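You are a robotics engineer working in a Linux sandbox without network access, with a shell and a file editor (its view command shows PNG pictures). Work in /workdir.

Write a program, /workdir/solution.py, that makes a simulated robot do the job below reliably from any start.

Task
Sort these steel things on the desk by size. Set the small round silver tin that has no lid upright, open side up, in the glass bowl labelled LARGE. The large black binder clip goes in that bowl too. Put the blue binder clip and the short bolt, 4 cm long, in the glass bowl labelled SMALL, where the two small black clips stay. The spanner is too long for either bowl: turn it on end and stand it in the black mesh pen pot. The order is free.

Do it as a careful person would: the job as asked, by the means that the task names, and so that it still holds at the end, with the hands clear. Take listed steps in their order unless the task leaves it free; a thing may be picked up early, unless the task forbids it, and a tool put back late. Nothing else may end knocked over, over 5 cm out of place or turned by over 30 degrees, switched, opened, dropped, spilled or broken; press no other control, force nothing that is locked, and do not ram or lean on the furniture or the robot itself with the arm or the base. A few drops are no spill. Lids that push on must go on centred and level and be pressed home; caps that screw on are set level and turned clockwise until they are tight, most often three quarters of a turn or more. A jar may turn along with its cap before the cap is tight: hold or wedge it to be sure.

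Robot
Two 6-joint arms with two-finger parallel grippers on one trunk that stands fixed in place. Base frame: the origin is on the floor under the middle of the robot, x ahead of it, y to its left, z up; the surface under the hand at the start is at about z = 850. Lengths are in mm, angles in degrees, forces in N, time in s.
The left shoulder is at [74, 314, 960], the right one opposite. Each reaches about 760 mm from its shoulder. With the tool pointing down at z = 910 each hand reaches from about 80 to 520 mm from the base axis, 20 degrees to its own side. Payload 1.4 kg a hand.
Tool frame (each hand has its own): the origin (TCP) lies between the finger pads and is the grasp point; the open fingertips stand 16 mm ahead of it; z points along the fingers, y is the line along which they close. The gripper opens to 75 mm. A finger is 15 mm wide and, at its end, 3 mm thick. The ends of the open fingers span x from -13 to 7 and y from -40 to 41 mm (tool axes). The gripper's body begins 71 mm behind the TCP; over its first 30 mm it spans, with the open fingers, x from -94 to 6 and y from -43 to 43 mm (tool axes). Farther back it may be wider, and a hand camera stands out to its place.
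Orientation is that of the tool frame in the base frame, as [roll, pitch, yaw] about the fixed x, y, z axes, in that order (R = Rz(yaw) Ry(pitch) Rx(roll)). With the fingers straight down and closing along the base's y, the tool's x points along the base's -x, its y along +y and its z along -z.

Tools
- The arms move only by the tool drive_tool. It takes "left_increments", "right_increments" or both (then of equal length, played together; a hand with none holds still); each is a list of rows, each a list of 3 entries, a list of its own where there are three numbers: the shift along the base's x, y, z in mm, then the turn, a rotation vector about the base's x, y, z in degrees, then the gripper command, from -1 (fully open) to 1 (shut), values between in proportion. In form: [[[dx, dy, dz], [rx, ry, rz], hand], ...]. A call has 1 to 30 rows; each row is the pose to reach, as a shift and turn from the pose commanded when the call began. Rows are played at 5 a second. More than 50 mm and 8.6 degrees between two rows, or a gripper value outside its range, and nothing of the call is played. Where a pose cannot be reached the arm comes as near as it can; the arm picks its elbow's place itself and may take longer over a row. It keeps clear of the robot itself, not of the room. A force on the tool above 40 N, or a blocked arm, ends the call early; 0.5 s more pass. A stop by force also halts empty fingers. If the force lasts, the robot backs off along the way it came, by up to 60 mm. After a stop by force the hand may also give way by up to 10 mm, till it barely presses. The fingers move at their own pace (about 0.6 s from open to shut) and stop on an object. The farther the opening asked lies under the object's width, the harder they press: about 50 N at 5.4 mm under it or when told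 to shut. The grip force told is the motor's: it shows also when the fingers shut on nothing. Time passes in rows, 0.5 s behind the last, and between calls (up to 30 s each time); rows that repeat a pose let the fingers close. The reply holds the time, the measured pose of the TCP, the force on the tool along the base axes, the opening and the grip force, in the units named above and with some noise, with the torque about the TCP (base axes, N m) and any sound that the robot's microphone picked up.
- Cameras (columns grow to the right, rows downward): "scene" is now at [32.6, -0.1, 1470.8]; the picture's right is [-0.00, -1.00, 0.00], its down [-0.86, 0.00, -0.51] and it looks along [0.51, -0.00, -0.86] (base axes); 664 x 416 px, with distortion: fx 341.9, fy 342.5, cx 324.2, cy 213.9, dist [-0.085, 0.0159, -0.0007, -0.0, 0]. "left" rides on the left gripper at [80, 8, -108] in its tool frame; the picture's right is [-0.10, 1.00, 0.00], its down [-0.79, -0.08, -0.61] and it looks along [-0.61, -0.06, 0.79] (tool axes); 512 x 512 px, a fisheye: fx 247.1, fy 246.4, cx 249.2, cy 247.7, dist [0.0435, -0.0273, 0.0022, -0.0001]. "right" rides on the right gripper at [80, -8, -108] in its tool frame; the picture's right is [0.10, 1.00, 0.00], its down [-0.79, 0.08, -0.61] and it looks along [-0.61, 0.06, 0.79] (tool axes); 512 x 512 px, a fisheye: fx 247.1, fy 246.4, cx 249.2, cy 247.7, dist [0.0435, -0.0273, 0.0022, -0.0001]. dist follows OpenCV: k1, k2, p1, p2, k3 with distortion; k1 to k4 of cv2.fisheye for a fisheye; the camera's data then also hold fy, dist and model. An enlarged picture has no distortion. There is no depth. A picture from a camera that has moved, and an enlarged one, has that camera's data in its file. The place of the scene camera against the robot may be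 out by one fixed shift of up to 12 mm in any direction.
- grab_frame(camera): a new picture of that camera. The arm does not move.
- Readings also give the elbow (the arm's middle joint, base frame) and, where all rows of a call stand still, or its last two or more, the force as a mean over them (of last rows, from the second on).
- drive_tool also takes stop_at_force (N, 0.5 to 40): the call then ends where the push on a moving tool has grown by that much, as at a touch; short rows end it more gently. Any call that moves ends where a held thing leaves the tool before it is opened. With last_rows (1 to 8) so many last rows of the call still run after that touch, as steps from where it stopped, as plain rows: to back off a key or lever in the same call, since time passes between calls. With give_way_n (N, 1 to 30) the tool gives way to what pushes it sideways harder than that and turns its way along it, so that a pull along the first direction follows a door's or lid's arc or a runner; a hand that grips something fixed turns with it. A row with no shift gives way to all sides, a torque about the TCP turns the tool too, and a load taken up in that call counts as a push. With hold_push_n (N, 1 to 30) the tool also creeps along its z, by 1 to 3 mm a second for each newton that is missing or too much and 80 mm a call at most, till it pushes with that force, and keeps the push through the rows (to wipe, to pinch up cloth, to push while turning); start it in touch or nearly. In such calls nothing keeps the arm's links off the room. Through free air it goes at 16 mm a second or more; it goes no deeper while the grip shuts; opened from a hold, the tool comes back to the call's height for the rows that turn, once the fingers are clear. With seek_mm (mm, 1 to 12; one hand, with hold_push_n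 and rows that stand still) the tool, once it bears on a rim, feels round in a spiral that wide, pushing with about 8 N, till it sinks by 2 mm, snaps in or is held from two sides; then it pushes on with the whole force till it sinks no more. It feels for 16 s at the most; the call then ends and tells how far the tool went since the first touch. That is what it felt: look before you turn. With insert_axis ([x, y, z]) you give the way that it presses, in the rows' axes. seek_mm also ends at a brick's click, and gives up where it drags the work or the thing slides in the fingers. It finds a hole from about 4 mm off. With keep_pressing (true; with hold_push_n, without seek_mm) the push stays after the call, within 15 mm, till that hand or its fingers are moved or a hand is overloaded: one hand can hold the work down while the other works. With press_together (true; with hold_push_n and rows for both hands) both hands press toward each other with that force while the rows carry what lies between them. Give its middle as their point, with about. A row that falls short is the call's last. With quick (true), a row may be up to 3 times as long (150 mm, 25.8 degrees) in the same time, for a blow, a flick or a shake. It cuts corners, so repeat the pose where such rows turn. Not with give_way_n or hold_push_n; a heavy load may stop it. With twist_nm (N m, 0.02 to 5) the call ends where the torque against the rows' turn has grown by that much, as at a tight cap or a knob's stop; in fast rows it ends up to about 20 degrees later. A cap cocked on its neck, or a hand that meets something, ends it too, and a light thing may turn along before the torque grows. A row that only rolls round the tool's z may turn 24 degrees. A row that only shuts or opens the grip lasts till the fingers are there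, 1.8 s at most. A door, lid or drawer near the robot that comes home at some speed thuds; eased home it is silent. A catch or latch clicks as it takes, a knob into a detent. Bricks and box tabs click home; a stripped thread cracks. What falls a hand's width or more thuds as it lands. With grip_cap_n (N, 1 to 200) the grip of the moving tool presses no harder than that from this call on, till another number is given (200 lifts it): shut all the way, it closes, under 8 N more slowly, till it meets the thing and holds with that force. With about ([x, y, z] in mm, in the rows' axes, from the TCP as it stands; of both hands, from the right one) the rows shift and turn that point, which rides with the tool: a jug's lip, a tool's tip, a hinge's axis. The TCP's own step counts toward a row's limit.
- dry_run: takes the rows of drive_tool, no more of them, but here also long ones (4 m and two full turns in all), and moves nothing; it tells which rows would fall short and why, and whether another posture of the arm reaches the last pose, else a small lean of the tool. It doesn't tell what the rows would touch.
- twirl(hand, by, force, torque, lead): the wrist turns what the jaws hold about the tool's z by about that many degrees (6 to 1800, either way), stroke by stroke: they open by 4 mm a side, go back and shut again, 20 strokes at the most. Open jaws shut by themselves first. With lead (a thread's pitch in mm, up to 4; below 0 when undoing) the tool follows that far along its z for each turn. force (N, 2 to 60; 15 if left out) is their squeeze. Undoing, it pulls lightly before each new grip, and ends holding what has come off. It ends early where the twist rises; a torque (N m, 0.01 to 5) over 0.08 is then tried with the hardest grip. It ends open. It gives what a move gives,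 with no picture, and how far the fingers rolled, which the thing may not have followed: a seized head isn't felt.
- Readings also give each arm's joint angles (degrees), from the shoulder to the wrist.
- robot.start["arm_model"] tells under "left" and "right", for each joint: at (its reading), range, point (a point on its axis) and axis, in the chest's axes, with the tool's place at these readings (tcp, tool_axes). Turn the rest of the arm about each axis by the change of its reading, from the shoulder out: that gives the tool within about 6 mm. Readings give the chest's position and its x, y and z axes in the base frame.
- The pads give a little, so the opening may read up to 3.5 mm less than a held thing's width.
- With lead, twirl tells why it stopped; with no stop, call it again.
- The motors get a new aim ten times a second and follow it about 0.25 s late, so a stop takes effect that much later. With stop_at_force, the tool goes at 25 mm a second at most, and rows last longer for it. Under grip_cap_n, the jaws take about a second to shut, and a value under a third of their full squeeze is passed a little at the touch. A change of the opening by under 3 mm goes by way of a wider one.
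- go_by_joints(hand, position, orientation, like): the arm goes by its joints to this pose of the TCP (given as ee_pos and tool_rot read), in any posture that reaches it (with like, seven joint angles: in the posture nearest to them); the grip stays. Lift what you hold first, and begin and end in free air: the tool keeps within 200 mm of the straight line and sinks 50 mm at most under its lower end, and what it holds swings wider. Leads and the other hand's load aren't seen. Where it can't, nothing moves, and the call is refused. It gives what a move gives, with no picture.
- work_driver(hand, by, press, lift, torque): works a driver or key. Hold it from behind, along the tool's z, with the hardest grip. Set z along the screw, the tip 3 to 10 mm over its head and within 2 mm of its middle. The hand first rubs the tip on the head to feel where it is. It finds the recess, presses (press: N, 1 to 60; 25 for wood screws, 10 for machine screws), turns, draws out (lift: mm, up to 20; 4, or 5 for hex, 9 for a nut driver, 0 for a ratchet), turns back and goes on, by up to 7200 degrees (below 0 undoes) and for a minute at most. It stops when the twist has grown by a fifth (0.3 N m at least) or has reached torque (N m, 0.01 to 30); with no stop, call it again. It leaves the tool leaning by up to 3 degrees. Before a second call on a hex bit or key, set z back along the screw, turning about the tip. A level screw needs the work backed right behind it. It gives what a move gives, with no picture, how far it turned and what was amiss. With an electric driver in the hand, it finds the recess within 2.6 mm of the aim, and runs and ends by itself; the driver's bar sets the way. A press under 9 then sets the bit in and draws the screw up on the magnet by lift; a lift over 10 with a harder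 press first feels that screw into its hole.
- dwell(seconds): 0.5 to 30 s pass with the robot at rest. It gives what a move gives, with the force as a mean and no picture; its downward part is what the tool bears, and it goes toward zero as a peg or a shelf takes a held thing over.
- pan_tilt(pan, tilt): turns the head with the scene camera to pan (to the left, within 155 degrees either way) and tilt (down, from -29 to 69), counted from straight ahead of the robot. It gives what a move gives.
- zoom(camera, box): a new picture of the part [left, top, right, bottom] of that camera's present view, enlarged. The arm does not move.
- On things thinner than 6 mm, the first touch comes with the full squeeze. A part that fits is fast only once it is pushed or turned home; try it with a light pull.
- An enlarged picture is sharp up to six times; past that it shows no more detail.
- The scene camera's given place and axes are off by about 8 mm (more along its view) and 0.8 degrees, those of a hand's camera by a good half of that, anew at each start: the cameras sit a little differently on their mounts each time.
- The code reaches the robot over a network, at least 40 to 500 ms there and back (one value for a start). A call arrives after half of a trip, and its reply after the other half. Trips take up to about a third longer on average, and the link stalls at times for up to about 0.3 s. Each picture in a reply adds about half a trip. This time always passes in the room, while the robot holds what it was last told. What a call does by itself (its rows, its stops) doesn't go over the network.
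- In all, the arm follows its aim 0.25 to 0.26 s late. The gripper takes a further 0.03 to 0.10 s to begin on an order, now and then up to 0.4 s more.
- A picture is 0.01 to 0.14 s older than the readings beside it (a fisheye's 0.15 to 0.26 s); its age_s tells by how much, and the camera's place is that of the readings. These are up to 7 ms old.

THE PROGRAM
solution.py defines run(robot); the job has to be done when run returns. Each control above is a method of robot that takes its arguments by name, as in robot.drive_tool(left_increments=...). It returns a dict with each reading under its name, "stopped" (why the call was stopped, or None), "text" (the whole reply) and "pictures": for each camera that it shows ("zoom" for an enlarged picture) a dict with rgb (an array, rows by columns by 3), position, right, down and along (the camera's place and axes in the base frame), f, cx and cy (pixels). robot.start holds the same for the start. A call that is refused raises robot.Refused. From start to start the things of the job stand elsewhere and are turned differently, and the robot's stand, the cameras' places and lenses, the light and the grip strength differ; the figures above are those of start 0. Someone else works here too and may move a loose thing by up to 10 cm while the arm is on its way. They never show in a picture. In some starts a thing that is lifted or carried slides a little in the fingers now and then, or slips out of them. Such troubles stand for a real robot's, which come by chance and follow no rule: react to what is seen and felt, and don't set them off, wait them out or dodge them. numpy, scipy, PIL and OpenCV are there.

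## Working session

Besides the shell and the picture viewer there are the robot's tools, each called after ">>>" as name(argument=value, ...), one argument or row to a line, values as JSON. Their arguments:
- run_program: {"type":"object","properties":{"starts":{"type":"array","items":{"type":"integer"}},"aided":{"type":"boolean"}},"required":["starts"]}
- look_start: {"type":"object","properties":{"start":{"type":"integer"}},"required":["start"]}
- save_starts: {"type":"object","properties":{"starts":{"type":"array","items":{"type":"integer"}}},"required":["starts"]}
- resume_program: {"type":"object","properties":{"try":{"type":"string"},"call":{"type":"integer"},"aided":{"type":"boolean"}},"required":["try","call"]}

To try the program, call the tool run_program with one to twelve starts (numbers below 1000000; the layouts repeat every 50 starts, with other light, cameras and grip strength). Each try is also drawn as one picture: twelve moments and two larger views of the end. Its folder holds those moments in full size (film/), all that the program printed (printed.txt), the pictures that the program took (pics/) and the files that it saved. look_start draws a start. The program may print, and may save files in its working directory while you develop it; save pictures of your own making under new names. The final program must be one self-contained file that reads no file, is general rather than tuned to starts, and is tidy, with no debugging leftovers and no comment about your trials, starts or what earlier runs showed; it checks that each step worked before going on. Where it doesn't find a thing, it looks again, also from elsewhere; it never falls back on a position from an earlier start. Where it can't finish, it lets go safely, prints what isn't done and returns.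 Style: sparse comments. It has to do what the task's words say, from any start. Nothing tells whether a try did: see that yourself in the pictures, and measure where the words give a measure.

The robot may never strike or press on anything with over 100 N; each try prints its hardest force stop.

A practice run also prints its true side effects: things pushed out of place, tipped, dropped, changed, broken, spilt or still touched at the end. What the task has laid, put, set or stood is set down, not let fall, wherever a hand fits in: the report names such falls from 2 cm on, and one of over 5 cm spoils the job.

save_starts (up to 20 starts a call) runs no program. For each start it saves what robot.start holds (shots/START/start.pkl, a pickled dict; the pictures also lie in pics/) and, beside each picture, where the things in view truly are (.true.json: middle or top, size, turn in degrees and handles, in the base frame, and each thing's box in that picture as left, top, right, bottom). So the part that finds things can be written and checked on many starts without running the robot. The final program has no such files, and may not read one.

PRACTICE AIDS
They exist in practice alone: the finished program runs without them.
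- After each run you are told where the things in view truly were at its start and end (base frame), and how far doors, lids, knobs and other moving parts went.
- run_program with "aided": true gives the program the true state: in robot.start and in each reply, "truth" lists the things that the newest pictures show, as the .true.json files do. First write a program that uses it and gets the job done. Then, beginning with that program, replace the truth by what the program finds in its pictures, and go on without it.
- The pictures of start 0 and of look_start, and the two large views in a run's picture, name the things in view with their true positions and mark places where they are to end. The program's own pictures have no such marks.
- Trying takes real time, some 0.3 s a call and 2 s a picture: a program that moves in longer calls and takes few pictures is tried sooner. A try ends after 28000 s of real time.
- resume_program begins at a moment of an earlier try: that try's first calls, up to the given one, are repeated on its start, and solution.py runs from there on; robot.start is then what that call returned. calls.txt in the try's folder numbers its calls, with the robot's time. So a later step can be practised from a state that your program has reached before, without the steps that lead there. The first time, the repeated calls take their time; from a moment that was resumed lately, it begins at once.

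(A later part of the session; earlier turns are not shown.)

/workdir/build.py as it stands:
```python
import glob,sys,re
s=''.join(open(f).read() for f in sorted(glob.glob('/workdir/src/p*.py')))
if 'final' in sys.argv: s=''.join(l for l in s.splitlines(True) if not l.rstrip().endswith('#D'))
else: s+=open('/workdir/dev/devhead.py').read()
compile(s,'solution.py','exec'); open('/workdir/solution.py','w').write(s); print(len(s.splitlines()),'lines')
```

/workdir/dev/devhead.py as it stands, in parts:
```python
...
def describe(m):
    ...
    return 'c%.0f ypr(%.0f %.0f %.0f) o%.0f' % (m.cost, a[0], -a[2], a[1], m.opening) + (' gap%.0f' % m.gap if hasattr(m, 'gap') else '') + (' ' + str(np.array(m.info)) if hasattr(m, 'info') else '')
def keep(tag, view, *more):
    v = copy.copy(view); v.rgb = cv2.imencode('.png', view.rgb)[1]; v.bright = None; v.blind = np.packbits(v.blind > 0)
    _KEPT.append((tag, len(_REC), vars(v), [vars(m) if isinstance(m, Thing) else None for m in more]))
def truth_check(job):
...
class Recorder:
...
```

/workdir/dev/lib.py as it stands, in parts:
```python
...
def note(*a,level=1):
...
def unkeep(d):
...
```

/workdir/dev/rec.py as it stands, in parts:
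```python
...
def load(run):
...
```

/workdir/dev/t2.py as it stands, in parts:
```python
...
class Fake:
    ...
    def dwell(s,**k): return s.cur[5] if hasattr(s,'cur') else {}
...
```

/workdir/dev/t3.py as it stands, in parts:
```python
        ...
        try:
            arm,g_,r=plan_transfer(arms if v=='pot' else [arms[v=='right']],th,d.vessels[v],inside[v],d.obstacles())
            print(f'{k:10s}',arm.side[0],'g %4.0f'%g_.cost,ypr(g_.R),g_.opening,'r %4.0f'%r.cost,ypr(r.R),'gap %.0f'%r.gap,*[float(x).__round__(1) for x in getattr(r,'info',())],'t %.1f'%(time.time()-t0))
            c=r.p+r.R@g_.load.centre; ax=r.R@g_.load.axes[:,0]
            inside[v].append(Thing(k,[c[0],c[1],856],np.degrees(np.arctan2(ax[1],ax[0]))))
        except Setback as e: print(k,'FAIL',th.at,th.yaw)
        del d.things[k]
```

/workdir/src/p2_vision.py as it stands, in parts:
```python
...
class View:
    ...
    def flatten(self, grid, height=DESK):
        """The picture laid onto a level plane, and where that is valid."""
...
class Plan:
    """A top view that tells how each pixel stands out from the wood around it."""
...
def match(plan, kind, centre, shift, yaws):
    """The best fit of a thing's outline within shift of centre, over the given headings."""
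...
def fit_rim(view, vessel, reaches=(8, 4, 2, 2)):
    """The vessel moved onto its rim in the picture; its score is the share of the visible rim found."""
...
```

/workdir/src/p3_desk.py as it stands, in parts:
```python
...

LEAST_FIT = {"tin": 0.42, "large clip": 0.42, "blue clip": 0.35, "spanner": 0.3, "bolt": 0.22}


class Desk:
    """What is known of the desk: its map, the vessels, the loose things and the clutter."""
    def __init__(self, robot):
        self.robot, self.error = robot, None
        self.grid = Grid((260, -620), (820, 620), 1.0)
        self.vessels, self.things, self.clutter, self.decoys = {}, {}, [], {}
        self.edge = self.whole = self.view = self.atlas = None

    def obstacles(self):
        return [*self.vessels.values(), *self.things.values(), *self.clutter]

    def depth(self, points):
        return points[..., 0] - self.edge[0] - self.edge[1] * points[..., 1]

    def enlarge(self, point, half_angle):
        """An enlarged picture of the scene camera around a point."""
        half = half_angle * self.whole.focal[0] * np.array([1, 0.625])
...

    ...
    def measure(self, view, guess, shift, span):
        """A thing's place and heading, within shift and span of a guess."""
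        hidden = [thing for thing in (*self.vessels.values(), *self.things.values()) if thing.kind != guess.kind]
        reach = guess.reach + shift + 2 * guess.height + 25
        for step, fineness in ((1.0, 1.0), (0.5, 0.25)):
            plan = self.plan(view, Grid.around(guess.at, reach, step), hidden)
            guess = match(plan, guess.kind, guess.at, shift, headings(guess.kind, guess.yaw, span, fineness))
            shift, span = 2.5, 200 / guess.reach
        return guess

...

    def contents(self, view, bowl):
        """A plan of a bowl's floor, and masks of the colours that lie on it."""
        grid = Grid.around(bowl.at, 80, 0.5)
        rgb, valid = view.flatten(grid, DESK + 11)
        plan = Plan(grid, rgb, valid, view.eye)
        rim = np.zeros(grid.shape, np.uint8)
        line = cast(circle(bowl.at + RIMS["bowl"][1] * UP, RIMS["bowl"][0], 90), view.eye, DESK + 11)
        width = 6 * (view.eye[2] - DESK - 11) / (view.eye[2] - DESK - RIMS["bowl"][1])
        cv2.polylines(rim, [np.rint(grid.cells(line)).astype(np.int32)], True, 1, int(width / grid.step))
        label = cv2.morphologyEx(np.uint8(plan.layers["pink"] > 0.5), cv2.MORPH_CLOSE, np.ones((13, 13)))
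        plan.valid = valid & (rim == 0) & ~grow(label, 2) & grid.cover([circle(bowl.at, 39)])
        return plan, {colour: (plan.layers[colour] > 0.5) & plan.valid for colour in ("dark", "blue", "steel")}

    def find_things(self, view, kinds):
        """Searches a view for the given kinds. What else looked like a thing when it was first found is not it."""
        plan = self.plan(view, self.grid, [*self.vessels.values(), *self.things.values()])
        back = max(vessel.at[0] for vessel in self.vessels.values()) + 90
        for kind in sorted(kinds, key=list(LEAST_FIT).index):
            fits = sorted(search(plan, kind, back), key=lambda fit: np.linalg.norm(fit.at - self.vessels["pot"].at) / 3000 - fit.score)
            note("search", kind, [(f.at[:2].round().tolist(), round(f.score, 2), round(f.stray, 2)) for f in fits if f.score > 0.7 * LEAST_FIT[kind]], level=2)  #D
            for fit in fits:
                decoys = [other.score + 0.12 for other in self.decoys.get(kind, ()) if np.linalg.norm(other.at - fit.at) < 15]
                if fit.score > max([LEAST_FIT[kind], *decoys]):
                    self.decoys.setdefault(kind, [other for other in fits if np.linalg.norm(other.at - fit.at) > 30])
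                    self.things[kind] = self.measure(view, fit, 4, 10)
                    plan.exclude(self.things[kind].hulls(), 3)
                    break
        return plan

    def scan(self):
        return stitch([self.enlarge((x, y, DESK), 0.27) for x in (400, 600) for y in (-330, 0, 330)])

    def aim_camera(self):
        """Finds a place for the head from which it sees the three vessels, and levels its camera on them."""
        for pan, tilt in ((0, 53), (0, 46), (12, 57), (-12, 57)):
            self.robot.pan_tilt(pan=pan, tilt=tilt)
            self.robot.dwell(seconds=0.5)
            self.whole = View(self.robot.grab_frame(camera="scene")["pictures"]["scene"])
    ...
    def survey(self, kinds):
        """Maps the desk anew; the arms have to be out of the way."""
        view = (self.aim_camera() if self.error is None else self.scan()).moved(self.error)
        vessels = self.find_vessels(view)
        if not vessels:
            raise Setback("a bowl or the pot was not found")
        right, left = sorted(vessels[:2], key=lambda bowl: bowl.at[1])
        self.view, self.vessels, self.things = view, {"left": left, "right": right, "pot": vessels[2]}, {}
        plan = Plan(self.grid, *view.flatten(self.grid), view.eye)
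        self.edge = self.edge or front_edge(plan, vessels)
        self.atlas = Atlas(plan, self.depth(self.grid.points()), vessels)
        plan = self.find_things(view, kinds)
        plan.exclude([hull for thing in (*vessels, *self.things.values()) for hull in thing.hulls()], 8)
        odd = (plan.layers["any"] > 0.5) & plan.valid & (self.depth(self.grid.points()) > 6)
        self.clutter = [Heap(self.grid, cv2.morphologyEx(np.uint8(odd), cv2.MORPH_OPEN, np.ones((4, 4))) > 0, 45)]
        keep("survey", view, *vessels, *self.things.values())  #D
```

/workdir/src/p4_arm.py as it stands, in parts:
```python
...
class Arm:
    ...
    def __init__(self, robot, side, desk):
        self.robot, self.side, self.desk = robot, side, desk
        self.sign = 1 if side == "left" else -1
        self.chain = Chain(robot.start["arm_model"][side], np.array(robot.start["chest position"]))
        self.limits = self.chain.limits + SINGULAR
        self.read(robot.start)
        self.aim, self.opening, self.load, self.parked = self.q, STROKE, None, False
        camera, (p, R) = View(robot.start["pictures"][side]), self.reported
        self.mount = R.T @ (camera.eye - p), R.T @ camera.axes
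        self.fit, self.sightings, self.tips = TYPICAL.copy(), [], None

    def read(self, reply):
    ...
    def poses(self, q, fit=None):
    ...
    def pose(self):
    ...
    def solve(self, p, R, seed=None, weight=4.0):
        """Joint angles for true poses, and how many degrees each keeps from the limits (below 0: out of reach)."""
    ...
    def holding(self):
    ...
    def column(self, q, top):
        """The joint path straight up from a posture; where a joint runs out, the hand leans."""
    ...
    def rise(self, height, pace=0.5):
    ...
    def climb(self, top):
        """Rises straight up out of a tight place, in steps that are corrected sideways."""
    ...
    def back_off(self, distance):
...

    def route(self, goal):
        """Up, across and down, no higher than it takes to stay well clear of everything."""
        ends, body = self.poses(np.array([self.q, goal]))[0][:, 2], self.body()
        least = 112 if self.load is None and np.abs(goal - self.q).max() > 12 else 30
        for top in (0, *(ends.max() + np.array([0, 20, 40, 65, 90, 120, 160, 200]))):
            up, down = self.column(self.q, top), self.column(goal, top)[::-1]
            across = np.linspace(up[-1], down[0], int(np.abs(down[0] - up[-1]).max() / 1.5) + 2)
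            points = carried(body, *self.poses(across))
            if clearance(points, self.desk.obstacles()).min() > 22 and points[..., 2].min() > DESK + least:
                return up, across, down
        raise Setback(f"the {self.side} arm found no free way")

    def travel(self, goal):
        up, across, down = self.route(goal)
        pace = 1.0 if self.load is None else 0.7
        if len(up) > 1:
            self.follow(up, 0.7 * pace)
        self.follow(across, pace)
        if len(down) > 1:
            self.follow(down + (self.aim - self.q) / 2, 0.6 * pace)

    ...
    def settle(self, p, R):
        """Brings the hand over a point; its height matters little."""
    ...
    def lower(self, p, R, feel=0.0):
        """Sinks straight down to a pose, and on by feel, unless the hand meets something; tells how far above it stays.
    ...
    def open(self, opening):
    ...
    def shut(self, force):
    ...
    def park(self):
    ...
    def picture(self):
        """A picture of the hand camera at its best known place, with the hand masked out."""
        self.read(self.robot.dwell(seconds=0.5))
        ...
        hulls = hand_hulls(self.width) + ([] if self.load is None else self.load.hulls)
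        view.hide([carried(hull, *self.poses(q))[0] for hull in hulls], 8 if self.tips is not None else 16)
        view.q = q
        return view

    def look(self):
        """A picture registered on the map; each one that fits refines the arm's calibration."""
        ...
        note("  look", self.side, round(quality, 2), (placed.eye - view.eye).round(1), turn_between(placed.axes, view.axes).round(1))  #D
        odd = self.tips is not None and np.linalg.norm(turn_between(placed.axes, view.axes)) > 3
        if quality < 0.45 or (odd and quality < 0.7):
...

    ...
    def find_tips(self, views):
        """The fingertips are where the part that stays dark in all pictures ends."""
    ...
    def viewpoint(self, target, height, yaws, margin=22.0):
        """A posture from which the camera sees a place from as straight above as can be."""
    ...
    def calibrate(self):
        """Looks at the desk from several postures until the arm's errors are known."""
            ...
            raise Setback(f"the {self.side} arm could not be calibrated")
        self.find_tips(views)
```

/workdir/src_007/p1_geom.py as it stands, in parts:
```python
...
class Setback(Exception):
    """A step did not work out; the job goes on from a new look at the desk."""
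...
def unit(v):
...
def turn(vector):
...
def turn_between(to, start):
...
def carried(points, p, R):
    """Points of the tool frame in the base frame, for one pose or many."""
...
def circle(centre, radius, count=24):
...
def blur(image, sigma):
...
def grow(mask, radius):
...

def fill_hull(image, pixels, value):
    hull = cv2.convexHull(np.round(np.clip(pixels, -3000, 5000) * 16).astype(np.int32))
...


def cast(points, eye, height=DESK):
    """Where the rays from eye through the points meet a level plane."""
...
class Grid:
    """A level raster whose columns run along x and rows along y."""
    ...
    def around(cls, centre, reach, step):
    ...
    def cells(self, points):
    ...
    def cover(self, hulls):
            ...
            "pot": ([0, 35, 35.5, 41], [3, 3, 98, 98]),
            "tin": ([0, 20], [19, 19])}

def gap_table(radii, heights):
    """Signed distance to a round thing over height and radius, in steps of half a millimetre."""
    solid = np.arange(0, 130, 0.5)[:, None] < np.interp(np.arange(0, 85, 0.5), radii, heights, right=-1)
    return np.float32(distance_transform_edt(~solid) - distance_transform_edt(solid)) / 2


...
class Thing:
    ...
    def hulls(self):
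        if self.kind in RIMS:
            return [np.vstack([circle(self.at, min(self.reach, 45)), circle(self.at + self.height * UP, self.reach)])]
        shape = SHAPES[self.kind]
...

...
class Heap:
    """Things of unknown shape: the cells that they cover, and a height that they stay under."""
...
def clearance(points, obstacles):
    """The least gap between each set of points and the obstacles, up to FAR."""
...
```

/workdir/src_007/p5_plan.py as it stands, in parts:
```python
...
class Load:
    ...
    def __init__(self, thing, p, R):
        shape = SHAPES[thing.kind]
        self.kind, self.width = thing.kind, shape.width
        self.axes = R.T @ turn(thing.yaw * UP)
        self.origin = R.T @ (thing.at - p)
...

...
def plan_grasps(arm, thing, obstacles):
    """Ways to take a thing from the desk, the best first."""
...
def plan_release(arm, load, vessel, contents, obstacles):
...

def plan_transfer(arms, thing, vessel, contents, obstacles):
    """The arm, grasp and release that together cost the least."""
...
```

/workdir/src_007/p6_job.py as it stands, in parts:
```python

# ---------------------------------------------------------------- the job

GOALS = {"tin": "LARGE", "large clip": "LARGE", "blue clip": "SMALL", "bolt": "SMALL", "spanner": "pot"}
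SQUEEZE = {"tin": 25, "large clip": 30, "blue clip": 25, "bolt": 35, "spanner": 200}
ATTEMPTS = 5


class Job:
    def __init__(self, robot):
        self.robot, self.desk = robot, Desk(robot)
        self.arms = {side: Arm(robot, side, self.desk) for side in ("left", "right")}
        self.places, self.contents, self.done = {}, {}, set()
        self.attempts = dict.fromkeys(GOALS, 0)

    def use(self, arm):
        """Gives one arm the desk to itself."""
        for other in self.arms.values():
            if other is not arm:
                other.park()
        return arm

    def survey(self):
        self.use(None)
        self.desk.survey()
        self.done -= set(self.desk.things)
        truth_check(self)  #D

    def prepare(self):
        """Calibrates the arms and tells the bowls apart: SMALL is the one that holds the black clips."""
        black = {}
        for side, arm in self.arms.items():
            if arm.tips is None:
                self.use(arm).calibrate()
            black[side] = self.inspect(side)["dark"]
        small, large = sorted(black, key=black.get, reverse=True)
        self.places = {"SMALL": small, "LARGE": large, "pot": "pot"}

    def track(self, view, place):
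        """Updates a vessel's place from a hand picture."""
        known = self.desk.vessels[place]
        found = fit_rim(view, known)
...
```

```bash
cd /workdir; cat > dev/ed.py <<'E'
def sub(f,a,b,n=1):
    f='/workdir/src/'+[x for x in __import__('os').listdir('/workdir/src') if x.startswith(f)][0]
    s=open(f).read(); assert s.count(a)>=1,(f,a); assert n==0 or s.count(a)==n,(f,a,s.count(a)); open(f,'w').write(s.replace(a,b))
def between(f,a,b,new):
    f='/workdir/src/'+[x for x in __import__('os').listdir('/workdir/src') if x.startswith(f)][0]
    s=open(f).read(); i=s.index(a); j=len(s) if b is None else s.index(b,i); open(f,'w').write(s[:i]+new+s[j:])
E
python3 - <<'E'
import sys; sys.path.insert(0,'dev')
from ed import *
sub('p1','''            "tin": ([0, 20], [19, 19])}''','''            "tin": ([0, 20], [19, 19]),
            "filled pot": ([0, 58], [172, 172])}''')
sub('p1','np.arange(0, 130, 0.5)','np.arange(0, 200, 0.5)')
sub('p1','''        if self.kind in RIMS:
            return [np.vstack([circle(self.at, min''','''        if self.kind not in SHAPES:
            return [np.vstack([circle(self.at, min''')

sub('p3','''        self.edge = self.whole = self.view = self.atlas = None

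    def obstacles(self):
        return [*self.vessels.values(), *self.things.values(), *self.clutter]
''','''        self.edge = self.whole = self.view = self.atlas = None
        self.filled = False

    def standing(self):
        """The vessels, and the room that the spanner takes once it is in the pot."""
        return [*self.vessels.values(), *([Thing("filled pot", self.vessels["pot"].at)] if self.filled else [])]

    def obstacles(self):
        return [*self.standing(), *self.things.values(), *self.clutter]
''')
sub('p3','for thing in (*self.vessels.values(), *self.things.values()) if','for thing in (*self.standing(), *self.things.values()) if')
sub('p3','self.plan(view, self.grid, [*self.vessels.values(), *self.things.values()])','self.plan(view, self.grid, [*self.standing(), *self.things.values()])')
between('p3','    def contents(self','    def find_things','''    def contents(self, view, bowl):
        """What lies in a bowl as obstacles, how well a tin fits there, and the areas of black, blue and shiny."""
        grid = Grid.around(bowl.at, 80, 0.5)
        plan = Plan(grid, *view.flatten(grid, DESK + 11), view.eye)
        rim = np.zeros(grid.shape, np.uint8)
        line = cast(circle(bowl.at + RIMS["bowl"][1] * UP, RIMS["bowl"][0], 90), view.eye, DESK + 11)
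        width = 6 * (view.eye[2] - DESK - 11) / (view.eye[2] - DESK - RIMS["bowl"][1])
        cv2.polylines(rim, [np.rint(grid.cells(line)).astype(np.int32)], True, 1, int(width / grid.step))
        label = cv2.morphologyEx(np.uint8(plan.layers["pink"] > 0.5), cv2.MORPH_CLOSE, np.ones((13, 13)))
        inside = plan.valid & (rim == 0) & ~grow(label, 4) & grid.cover([circle(bowl.at, 42)])
        black, blue = (opened((plan.layers[colour] > 0.5) & inside, 7) for colour in ("dark", "blue"))
        contrast = cv2.morphologyEx(plan.bright, cv2.MORPH_GRADIENT, np.ones((5, 5)))
        shiny = opened((contrast > 0.45) & inside & ~grow(black | blue, 3), 4)
        _, parts, stats, _ = cv2.connectedComponentsWithStats(np.uint8(grow(black | blue | shiny, 2)))
        heap = (stats[parts, cv2.CC_STAT_AREA] * grid.step ** 2 > 150) & (black | blue | shiny)
        raised = view.moved(np.pad(-6.5 * UP, (0, 3)))
        tin = match(Plan(grid, *raised.flatten(grid), raised.eye), "tin", bowl.at, 28, [0.0])
        tin.at = tin.at + 6.5 * UP
        signs = {"tin": tin.score, "large clip": black.sum() * grid.step ** 2, "blue clip": blue.sum() * grid.step ** 2,
                 "bolt": (shiny & heap).sum() * grid.step ** 2}
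        keep("inspect", view, bowl, tin)  #D
        if tin.score > SIGNS["tin"]:
            return [tin, Heap(grid, heap & ~grow(grid.cover(cast(h, view.eye, DESK + 11) for h in tin.hulls()), 6), 18)], signs
        return [Heap(grid, heap, 18)], signs

    def pot_change(self):
        """The area in and over the pot that looks different from the map."""
        room = Thing("filled pot", self.vessels["pot"].at)
        view = self.enlarge(room.at + 110 * UP, 0.2).moved(self.error)
        grid = Grid.around(cast(room.at + 110 * UP, view.eye), 170, 1.0)
        (now, seen), (before, known) = view.flatten(grid), self.view.flatten(grid)
        change = blur(np.log((now + 20) / (before + 20)), 1.0)
        change = np.abs(change - np.median(change[seen & known], 0)).max(2)
        keep("pot", view, room)  #D
        return opened((change > 0.3) & seen & known & grid.cover(cast(hull, view.eye) for hull in room.hulls()), 4).sum()

''')
sub('p3','''cv2.morphologyEx(np.uint8(odd), cv2.MORPH_OPEN, np.ones((4, 4))) > 0''','opened(odd, 4)')
sub('p3','''LEAST_FIT = {"tin": 0.42, "large clip": 0.42, "blue clip": 0.35, "spanner": 0.3, "bolt": 0.22}
''','''LEAST_FIT = {"tin": 0.42, "large clip": 0.42, "blue clip": 0.35, "spanner": 0.3, "bolt": 0.22}
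# what shows that a thing is in its vessel: the fit of the tin, and the area that each other thing adds
SIGNS = {"tin": 0.45, "large clip": 120, "blue clip": 50, "bolt": 70, "spanner": 150}
''')
sub('p1','''def fill_hull(''','''def opened(mask, size):
    return cv2.morphologyEx(mask.astype(np.uint8), cv2.MORPH_OPEN, np.ones((size, size))) > 0


def fill_hull(''')

between('p4','    def route(self','    def travel(self','''    def route(self, goal):
        """Up, across and down, no higher than it takes to stay well clear of everything."""
        ends, body, ways = self.poses(np.array([self.q, goal]))[0][:, 2], self.body(), []
        least = 112 if self.load is None and np.abs(goal - self.q).max() > 12 else 30
        for top in (0, *(ends.max() + np.array([0, 20, 40, 65, 90, 120, 160, 200, 250]))):
            up, down = self.column(self.q, top), self.column(goal, top)[::-1]
            across = np.linspace(up[-1], down[0], int(np.abs(down[0] - up[-1]).max() / 1.5) + 2)
            points = carried(body, *self.poses(across))
            gap = min(clearance(points, self.desk.obstacles()).min(), points[..., 2].min() - DESK - least + 22)
            ways.append((gap, (up, across, down)))
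            if gap > 22:
                break
        gap, way = max(ways, key=lambda way: way[0])
        if gap < 10:
            raise Setback(f"the {self.side} arm found no free way")
        return way

''')

sub('p5','''        self.kind, self.width = thing.kind, shape.width
''','''        self.kind, self.width, self.source = thing.kind, shape.width, (p, R)
''')
between('p5','def plan_transfer(',None,'''def plan_transfer(arms, thing, vessel, contents, obstacles, failed):
    """The arm, grasp and release that together cost the least; attitudes that have failed are shunned."""
    options = [(grasp, arm) for arm in arms for grasp in plan_grasps(arm, thing, obstacles)]
    for grasp, _ in options:
        grasp.cost += sum(max(30 - np.linalg.norm(turn_between(grasp.R, R)), 0) for R in failed)
    others, best, least = [obstacle for obstacle in obstacles if obstacle is not thing], None, np.inf
    for count, (grasp, arm) in enumerate(sorted(options, key=lambda option: option[0].cost)[:40]):
        if grasp.cost + count + 4 > least:
            break
        release = plan_release(arm, grasp.load, vessel, contents, others)
        if release is not None and grasp.cost + release.cost < least:
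            best, least = (arm, grasp, release), grasp.cost + release.cost
    return best
''')
open('src/p6_job.py','w').write('''

# ---------------------------------------------------------------- the job

GOALS = {"tin": "LARGE", "large clip": "LARGE", "blue clip": "SMALL", "bolt": "SMALL", "spanner": "pot"}
SQUEEZE = {"tin": 25, "large clip": 30, "blue clip": 25, "bolt": 35, "spanner": 200}
ATTEMPTS = 6
SEARCHES = 3
ROUNDS = 24


class Job:
    def __init__(self, robot):
        self.robot, self.desk = robot, Desk(robot)
        self.arms = {side: Arm(robot, side, self.desk) for side in ("left", "right")}
        self.places, self.contents, self.blank, self.done = {}, {}, {"spanner": 0}, set()
        self.attempts, self.failed = dict.fromkeys(GOALS, 0), {kind: [] for kind in GOALS}
        self.searches, self.doubted = 0, set()

    def use(self, arm):
        """Gives one arm the desk to itself."""
        for other in self.arms.values():
            if other is not arm:
                other.park()
        return arm

    def carrier(self):
        return next((arm for arm in self.arms.values() if arm.load is not None), None)

    def loose(self):
        """The kinds that are neither in their place nor in a hand."""
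        held = self.carrier() and self.carrier().load.kind
        return [kind for kind in GOALS if kind not in self.done and kind != held]

    # looking

    def survey(self):
        self.use(None)
        self.desk.survey(self.loose())
        self.desk.filled &= "spanner" not in self.desk.things
        truth_check(self)  #D

    def prepare(self):
        """Calibrates the arms and tells the bowls apart: SMALL is the one that holds the black clips."""
        signs = {}
        for side, arm in self.arms.items():
            if not arm.calibrated:
                self.use(arm).calibrate()
            signs[side] = self.inspect(side)
        large, small = sorted(signs, key=lambda side: signs[side]["large clip"])
        self.places = {"SMALL": small, "LARGE": large, "pot": "pot"}
        self.blank.update({kind: signs[self.places[GOALS[kind]]][kind] for kind in ("large clip", "blue clip", "bolt")}, tin=0)

    def track(self, view, place):
        """Updates a vessel's place from a picture."""
        known = self.desk.vessels[place]
        found = fit_rim(view, known)
        note("  rim", place, (found.at - known.at)[:2].round(1), round(found.score, 2), round(found.seen, 2))  #D
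        if found.seen > 0.3 and found.score < 0.35:
            self.doubt(place, f"the rim of a {known.kind} is not where it was")
        elif found.seen > 0.3:
            known.at = found.at

    def doubt(self, subject, complaint):
        """Asks for a new survey, unless the last one has already found the subject where it is now taken to be."""
        at = {**self.desk.vessels, **self.desk.things}[subject].at
        if not any(name == subject and np.linalg.norm(at - place) < 6 for name, place in self.doubted):
            self.doubted.add((subject, tuple(at)))
            raise Setback(complaint)

    def inspect(self, place):
        """Looks into a bowl from above, notes what lies in it and tells the signs of each kind."""
        arm, bowl = self.use(self.arms[place]), self.desk.vessels[place]
        arm.open(STROKE)
        q = arm.viewpoint(bowl.at, 170, np.arange(-140, 141, 20))
        if q is None:
            raise Setback("no view into a bowl was found")
        arm.travel(q)
        view = arm.look()
        self.track(view, place)
        self.contents[place], signs = self.desk.contents(view, bowl)
        note("  inspect", place, {k: round(float(v), 2) for k, v in signs.items()}, (self.contents[place][0].at - bowl.at).round(1))  #D
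        return signs

    def confirm(self, kind):
        """Looks whether a thing is in its vessel."""
        place = self.places[GOALS[kind]]
        if place == "pot":
            self.use(None)
            signs = {kind: self.desk.pot_change() if self.desk.filled else 0}
            note("  pot", signs)  #D
        else:
            signs = self.inspect(place)
        if signs[kind] - self.blank[kind] > SIGNS[kind]:
            self.done.add(kind)
            if kind == "blue clip":
                self.blank["bolt"] = signs["bolt"]
        return kind in self.done

    def search(self):
        """Looks for what the scene camera does not find: in its vessel, then over the desk with the hand cameras."""
        desk = self.desk
        missing = [kind for kind in self.loose() if kind not in desk.things and not self.confirm(kind)]
        for side, arm in self.arms.items():
            bowl, out = desk.vessels[side].at, np.array([0, 130 * arm.sign, 0])
            for target in (bowl + out / 3 + [60, 0, 0], desk.vessels["pot"].at + [60, 0, 0], bowl + out - [90, 0, 0], bowl - [130, 0, 0]):
                q = arm.viewpoint(target, 240, np.arange(-140, 141, 20)) if missing else None
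                if q is not None:
                    self.use(arm).travel(q)
                    desk.find_things(arm.look(), missing)
                    missing = [kind for kind in missing if kind not in desk.things]

    def check_surroundings(self, view, target):
        """Makes sure that what stands near a thing is still where the map has it."""
        for place, vessel in self.desk.vessels.items():
            ray = vessel.at + vessel.height * UP - view.eye
            if np.linalg.norm(vessel.at - target.at) < 200 and unit(ray)[2] < -0.6:
                fit = fit_rim(view, vessel)
                note("  near", place, round(fit.score, 2), round(fit.seen, 2))  #D
                if fit.seen > 0.5 and fit.score < 0.2:
                    self.doubt(place, f"the rim of a {vessel.kind} is not where it was")
        for thing in self.desk.things.values():
            if thing is not target and np.linalg.norm(thing.at - target.at) < 120 + thing.reach:
                fit = self.desk.measure(view, thing, 5, 5)
                note("  near", thing.kind, round(fit.score, 2), round(fit.seen, 2))  #D
                if fit.seen > 0.8 and fit.score < 0.12:
                    self.doubt(thing.kind, f"the {thing.kind} is not where it was")

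    # moving things

    def hover(self, arm, p, R, height):
        """Brings the hand over a pose, as low as is safe, and looks."""
        q = arm.solve(p, R)[0][0]
        for extra in (0, 15, 30, 50, 75):
            above = arm.column(q, p[2] + height + extra)[-1]
            if clearance(carried(arm.body(), *arm.poses(above)), self.desk.obstacles())[0] > 13:
                break
        self.use(arm).travel(above)
        return arm.look()

    def plan(self, thing):
        place = self.places[GOALS[thing.kind]]
        for arms in ([arm for side, arm in self.arms.items() if place in (side, "pot")], self.arms.values()):
            plan = plan_transfer(arms, thing, self.desk.vessels[place], self.contents.get(place), self.desk.obstacles(),
                                 self.failed[thing.kind])
            if plan is not None:
                note("pick", thing.kind, plan[0].side, describe(plan[1]), "->", describe(plan[2]))  #D
                return plan[:2]
        raise Setback(f"no way to move the {thing.kind} was found")

    def pick(self, kind):
        desk = self.desk
        for _ in range(3):
            thing = desk.things[kind]
            arm, grasp = self.plan(thing)
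            self.use(arm).open(grasp.opening)
            view = self.hover(arm, grasp.p, grasp.R, 42)
            seen = desk.measure(view, thing, 16, 14)
            note("  seen", (seen.at - thing.at)[:2].round(1), round(seen.yaw - thing.yaw, 1), round(seen.score, 2), round(seen.seen, 2))  #D
            keep("hover", view, seen)  #D
            if seen.score < 0.8 * LEAST_FIT[kind]:
                self.failed[kind] += [grasp.R] * (self.attempts[kind] > 1)
                raise Setback(f"the {kind} is not where it was")
            self.check_surroundings(view, thing)
            desk.things[kind] = seen
            if np.linalg.norm(seen.at - thing.at) < 7 and abs(seen.yaw - thing.yaw) < 8:
                break
        else:
            raise Setback(f"the {kind} could not be pinned down")
        twist = turn((seen.yaw - thing.yaw) * UP)
        p, R = seen.at + twist @ (grasp.p - thing.at), twist @ grasp.R
        arm.settle(p, R)
        short = arm.lower(p, R, 0 if kind == "tin" else 5)
        note("  down", round(short, 1), (arm.pose()[0] - p).round(1), turn_between(arm.pose()[1], R).round(1))  #D
        if short > 4.5:
            self.failed[kind].append(R)
            raise Setback(f"the fingers met something over the {kind}")
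        arm.shut(SQUEEZE[kind])
        note("  width", arm.width)  #D
        if not -4.5 < arm.width - grasp.load.width < 5.5:
            arm.open(grasp.opening)
            self.failed[kind].append(R)
            raise Setback(f"the grip on the {kind} failed")
        arm.load, arm.load.source = grasp.load, (arm.pose()[0], R)
        del desk.things[kind]
        arm.rise(30, 0.3)
        self.check_grip(arm)

    def check_grip(self, arm):
        if not arm.holding():
            raise Setback(f"the {arm.load.kind} is no longer in the fingers")

    def deliver(self, arm):
        desk, kind = self.desk, arm.load.kind
        place = self.places[GOALS[kind]]
        vessel = desk.vessels[place]
        release = plan_release(arm, arm.load, vessel, self.contents.get(place), desk.obstacles())
        if release is None:
            self.failed[kind].append(arm.load.source[1])
            self.put_back(arm)
            raise Setback(f"no way to set the {kind} down was found")
        before = vessel.at
        bottom = carried(arm.body(), release.p, release.R)[:, 2].min()
        view = self.hover(arm, release.p, release.R, DESK + vessel.height + 24 - bottom)
        self.check_grip(arm)
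        keep("over", view)  #D
        if place == "pot":  #D
            keep("overpot", desk.enlarge(vessel.at + 170 * UP, 0.3).moved(desk.error), vessel)  #D
        self.track(view, place)
        p = release.p + vessel.at - before
        arm.settle(p, release.R)
        short = arm.lower(p, release.R, 6 if place == "pot" else 0)
        note("  set", describe(release), round(short, 1), (arm.pose()[0] - p).round(1), turn_between(arm.pose()[1], release.R).round(1), arm.width)  #D
        self.check_grip(arm)
        if short > (25 if place == "pot" else 12):
            raise Setback(f"the {kind} met something on its way down")
        arm.open(release.opening)
        arm.load = None
        if place == "pot":
            arm.back_off(70)
            arm.rise(40)
            desk.filled = True
        else:
            arm.climb(DESK + vessel.height + 40)
        if not self.confirm(kind):
            raise Setback(f"the {kind} was not seen in its place")

    def put_back(self, arm):
        """Sets what the hand holds down where it was taken."""
        p, R = arm.load.source
        self.hover(arm, p, R, 42)
        arm.settle(p, R)
        if arm.lower(p, R) > 15:
            raise Setback(f"the {arm.load.kind} could not be put back")
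        arm.open(arm.width + 14)
        arm.load = None
        arm.climb(p[2] + 60)

    def recover(self):
        """Gets the hands out of wherever they are; what is still held stays held."""
        for arm in self.arms.values():
            if not arm.parked:
                arm.read(self.robot.dwell(seconds=0.5))
                if arm.load is not None and not arm.holding():
                    arm.load = None
                arm.climb(arm.pose()[0][2] + 60)
                if arm.load is None:
                    arm.open(STROKE)

    def next_step(self):
        """Does the next transfer; false when there is nothing to try."""
        arm = self.carrier()
        if arm is None:
            kinds = [kind for kind in GOALS if kind in self.desk.things and self.attempts[kind] < ATTEMPTS]
            if not kinds:
                return False
            self.attempts[kinds[0]] += 1
            self.pick(kinds[0])
        else:
            kind = arm.load.kind
            self.attempts[kind] += 1
            if self.attempts[kind] % 3 == 0:
                self.failed[kind].append(arm.load.source[1])
                self.put_back(arm)
                raise Setback(f"the {kind} needs another grip")
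        self.deliver(self.carrier())
        return True

    def work(self):
        """One round: map the desk and do all that can be done. True if no further round is of use."""
        self.survey()
        if not self.places:
            self.prepare()
        if len(self.desk.things) < len(self.loose()) and self.carrier() is None and self.searches < SEARCHES:
            self.searches += 1
            self.search()
        moved = False
        while self.next_step():
            moved = True
        return len(self.done) == len(GOALS) or not moved

    def finish(self):
        for _ in range(3):
            try:
                if self.carrier() is not None:
                    self.put_back(self.carrier())
                self.use(None)
                break
            except (Setback, self.robot.Refused) as trouble:
                print(f"Clearing the hands: {trouble}.")
        for kind in GOALS:
            if kind not in self.done:
                print(f"Not done: the {kind} has not been seen in its place.")

    def run(self):
        troubled = False
        for _ in range(ROUNDS):
            try:
                if troubled:
                    self.recover()
                troubled = False
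                if self.work():
                    break
            except (Setback, self.robot.Refused) as trouble:
                print(f"Looking again: {trouble}.")
                troubled = True
        self.finish()


def run(robot):
    robot = Recorder(robot)  #D
    Job(robot).run()
    robot.finish()  #D
''')
sub('p4','''        self.fit, self.sightings, self.tips = TYPICAL.copy(), [], None''','''        self.fit, self.sightings, self.tips, self.calibrated = TYPICAL.copy(), [], None, False''')
sub('p4','''        odd = self.tips is not None and''','''        odd = self.calibrated and''')
sub('p4','''8 if self.tips is not None else 16''','''8 if self.calibrated else 16''')
sub('p4','''        self.find_tips(views)''','''        self.find_tips(views)
        self.calibrated = True''')
sub('p5','''        self.kind, self.width, self.source = thing.kind, shape.width, (p, R)
''','''        self.kind, self.width, self.source = thing.kind, shape.width, None
''')
s=open('dev/devhead.py').read()
s=s.replace("v.rgb = cv2.imencode('.png', view.rgb)[1]","v.rgb = cv2.imencode('.png', np.clip(view.rgb + 0.0, 0, 255).round().astype(np.uint8))[1]")
open('dev/devhead.py','w').write(s)
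s=open('dev/lib.py').read()
if 'def keep' not in s: open('dev/lib.py','a').write('def keep(*a): pass\n')
s=open('dev/t3.py').read().replace("d.obstacles())\n","d.obstacles(),[])\n").replace("except Setback as e","except TypeError as e"); open('dev/t3.py','w').write(s)
E
python3 build.py; cat > dev/t7.py <<'E'
from lib import *
from rec import load
st,rec,kept=load('007')
class R: start=st
d=Desk(R)
for tag,n,dd,th in kept:
    if tag=='inspect':
        v=unkeep(dd); at=np.array([536,134,850.]) if n in(49,143) else np.array([533,-261,850.])
        print(n,d.contents(v,Thing('bowl',at))[1])
E
python3 dev/t7.py; python3 dev/t3.py 4 12
```

```text
1719 lines
49 {'tin': 0.1823272728885063, 'large clip': np.float64(0.0), 'blue clip': np.float64(0.0), 'bolt': np.float64(0.0)}
78 {'tin': 0.18744993088947257, 'large clip': np.float64(407.5), 'blue clip': np.float64(0.0), 'bolt': np.float64(164.75)}
143 {'tin': 0.7576240577274441, 'large clip': np.float64(0.0), 'blue clip': np.float64(0.0), 'bolt': np.float64(481.25)}
275 {'tin': 0.16384761630719047, 'large clip': np.float64(342.0), 'blue clip': np.float64(195.0), 'bolt': np.float64(322.25)}
434 {'tin': 0.12276742556420903, 'large clip': np.float64(333.0), 'blue clip': np.float64(194.75), 'bolt': np.float64(554.0)}
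-- 4 {'right': [660, -234], 'left': [650, 170], 'pot': [634, 23]}
tin        l g    2 (-40, 40, 0) 60.0 r   98 (-30, 40, 0) gap 0 1.8 25.0 25.0 9.1 -5.2 t 1.1
large clip l g    4 (-27, 40, 0) 60.0 r   76 (-40, 32, 10) gap 4 23.7 -1.5 3.0 -8.4 20.3 t 1.4
blue clip  r g    2 (-88, 0, 0) 47.2 r   37 (-20, 32, 10) gap 4 17.1 10.4 13.8 -8.0 13.9 t 3.3
bolt       r g    0 (67, 16, 0) 35.2 r   61 (-20, 32, 20) gap 6 6.8 0.7 1.5 9.9 24.0 t 3.8
spanner    l g    3 (90, -10, 0) 40.6 r    0 (0, 75, 0) gap 25 t 1.2
-- 12 {'right': [659, -263], 'left': [576, 231], 'pot': [515, 23]}
tin        l g    1 (37, 24, 0) 60.0 r    6 (-60, 24, 0) gap 9 1.8 25.0 25.0 5.2 -9.1 t 0.7
large clip l g    4 (-56, 0, 0) 52.0 r   31 (-80, 0, 10) gap 6 16.0 4.0 2.5 0.0 26.0 t 5.7
blue clip  r g   12 (-121, -10, 0) 47.2 r   19 (-20, 42, 0) gap 10 15.5 9.2 9.0 24.0 -9.9 t 1.7
bolt       r g    2 (14, 40, 0) 35.2 r   33 (-20, 42, -20) gap 4 7.1 7.2 10.1 0.0 -26.0 t 3.9
spanner    l g    1 (-88, 8, 0) 32.6 r    0 (-30, 93, 0) gap 19 t 1.2
```

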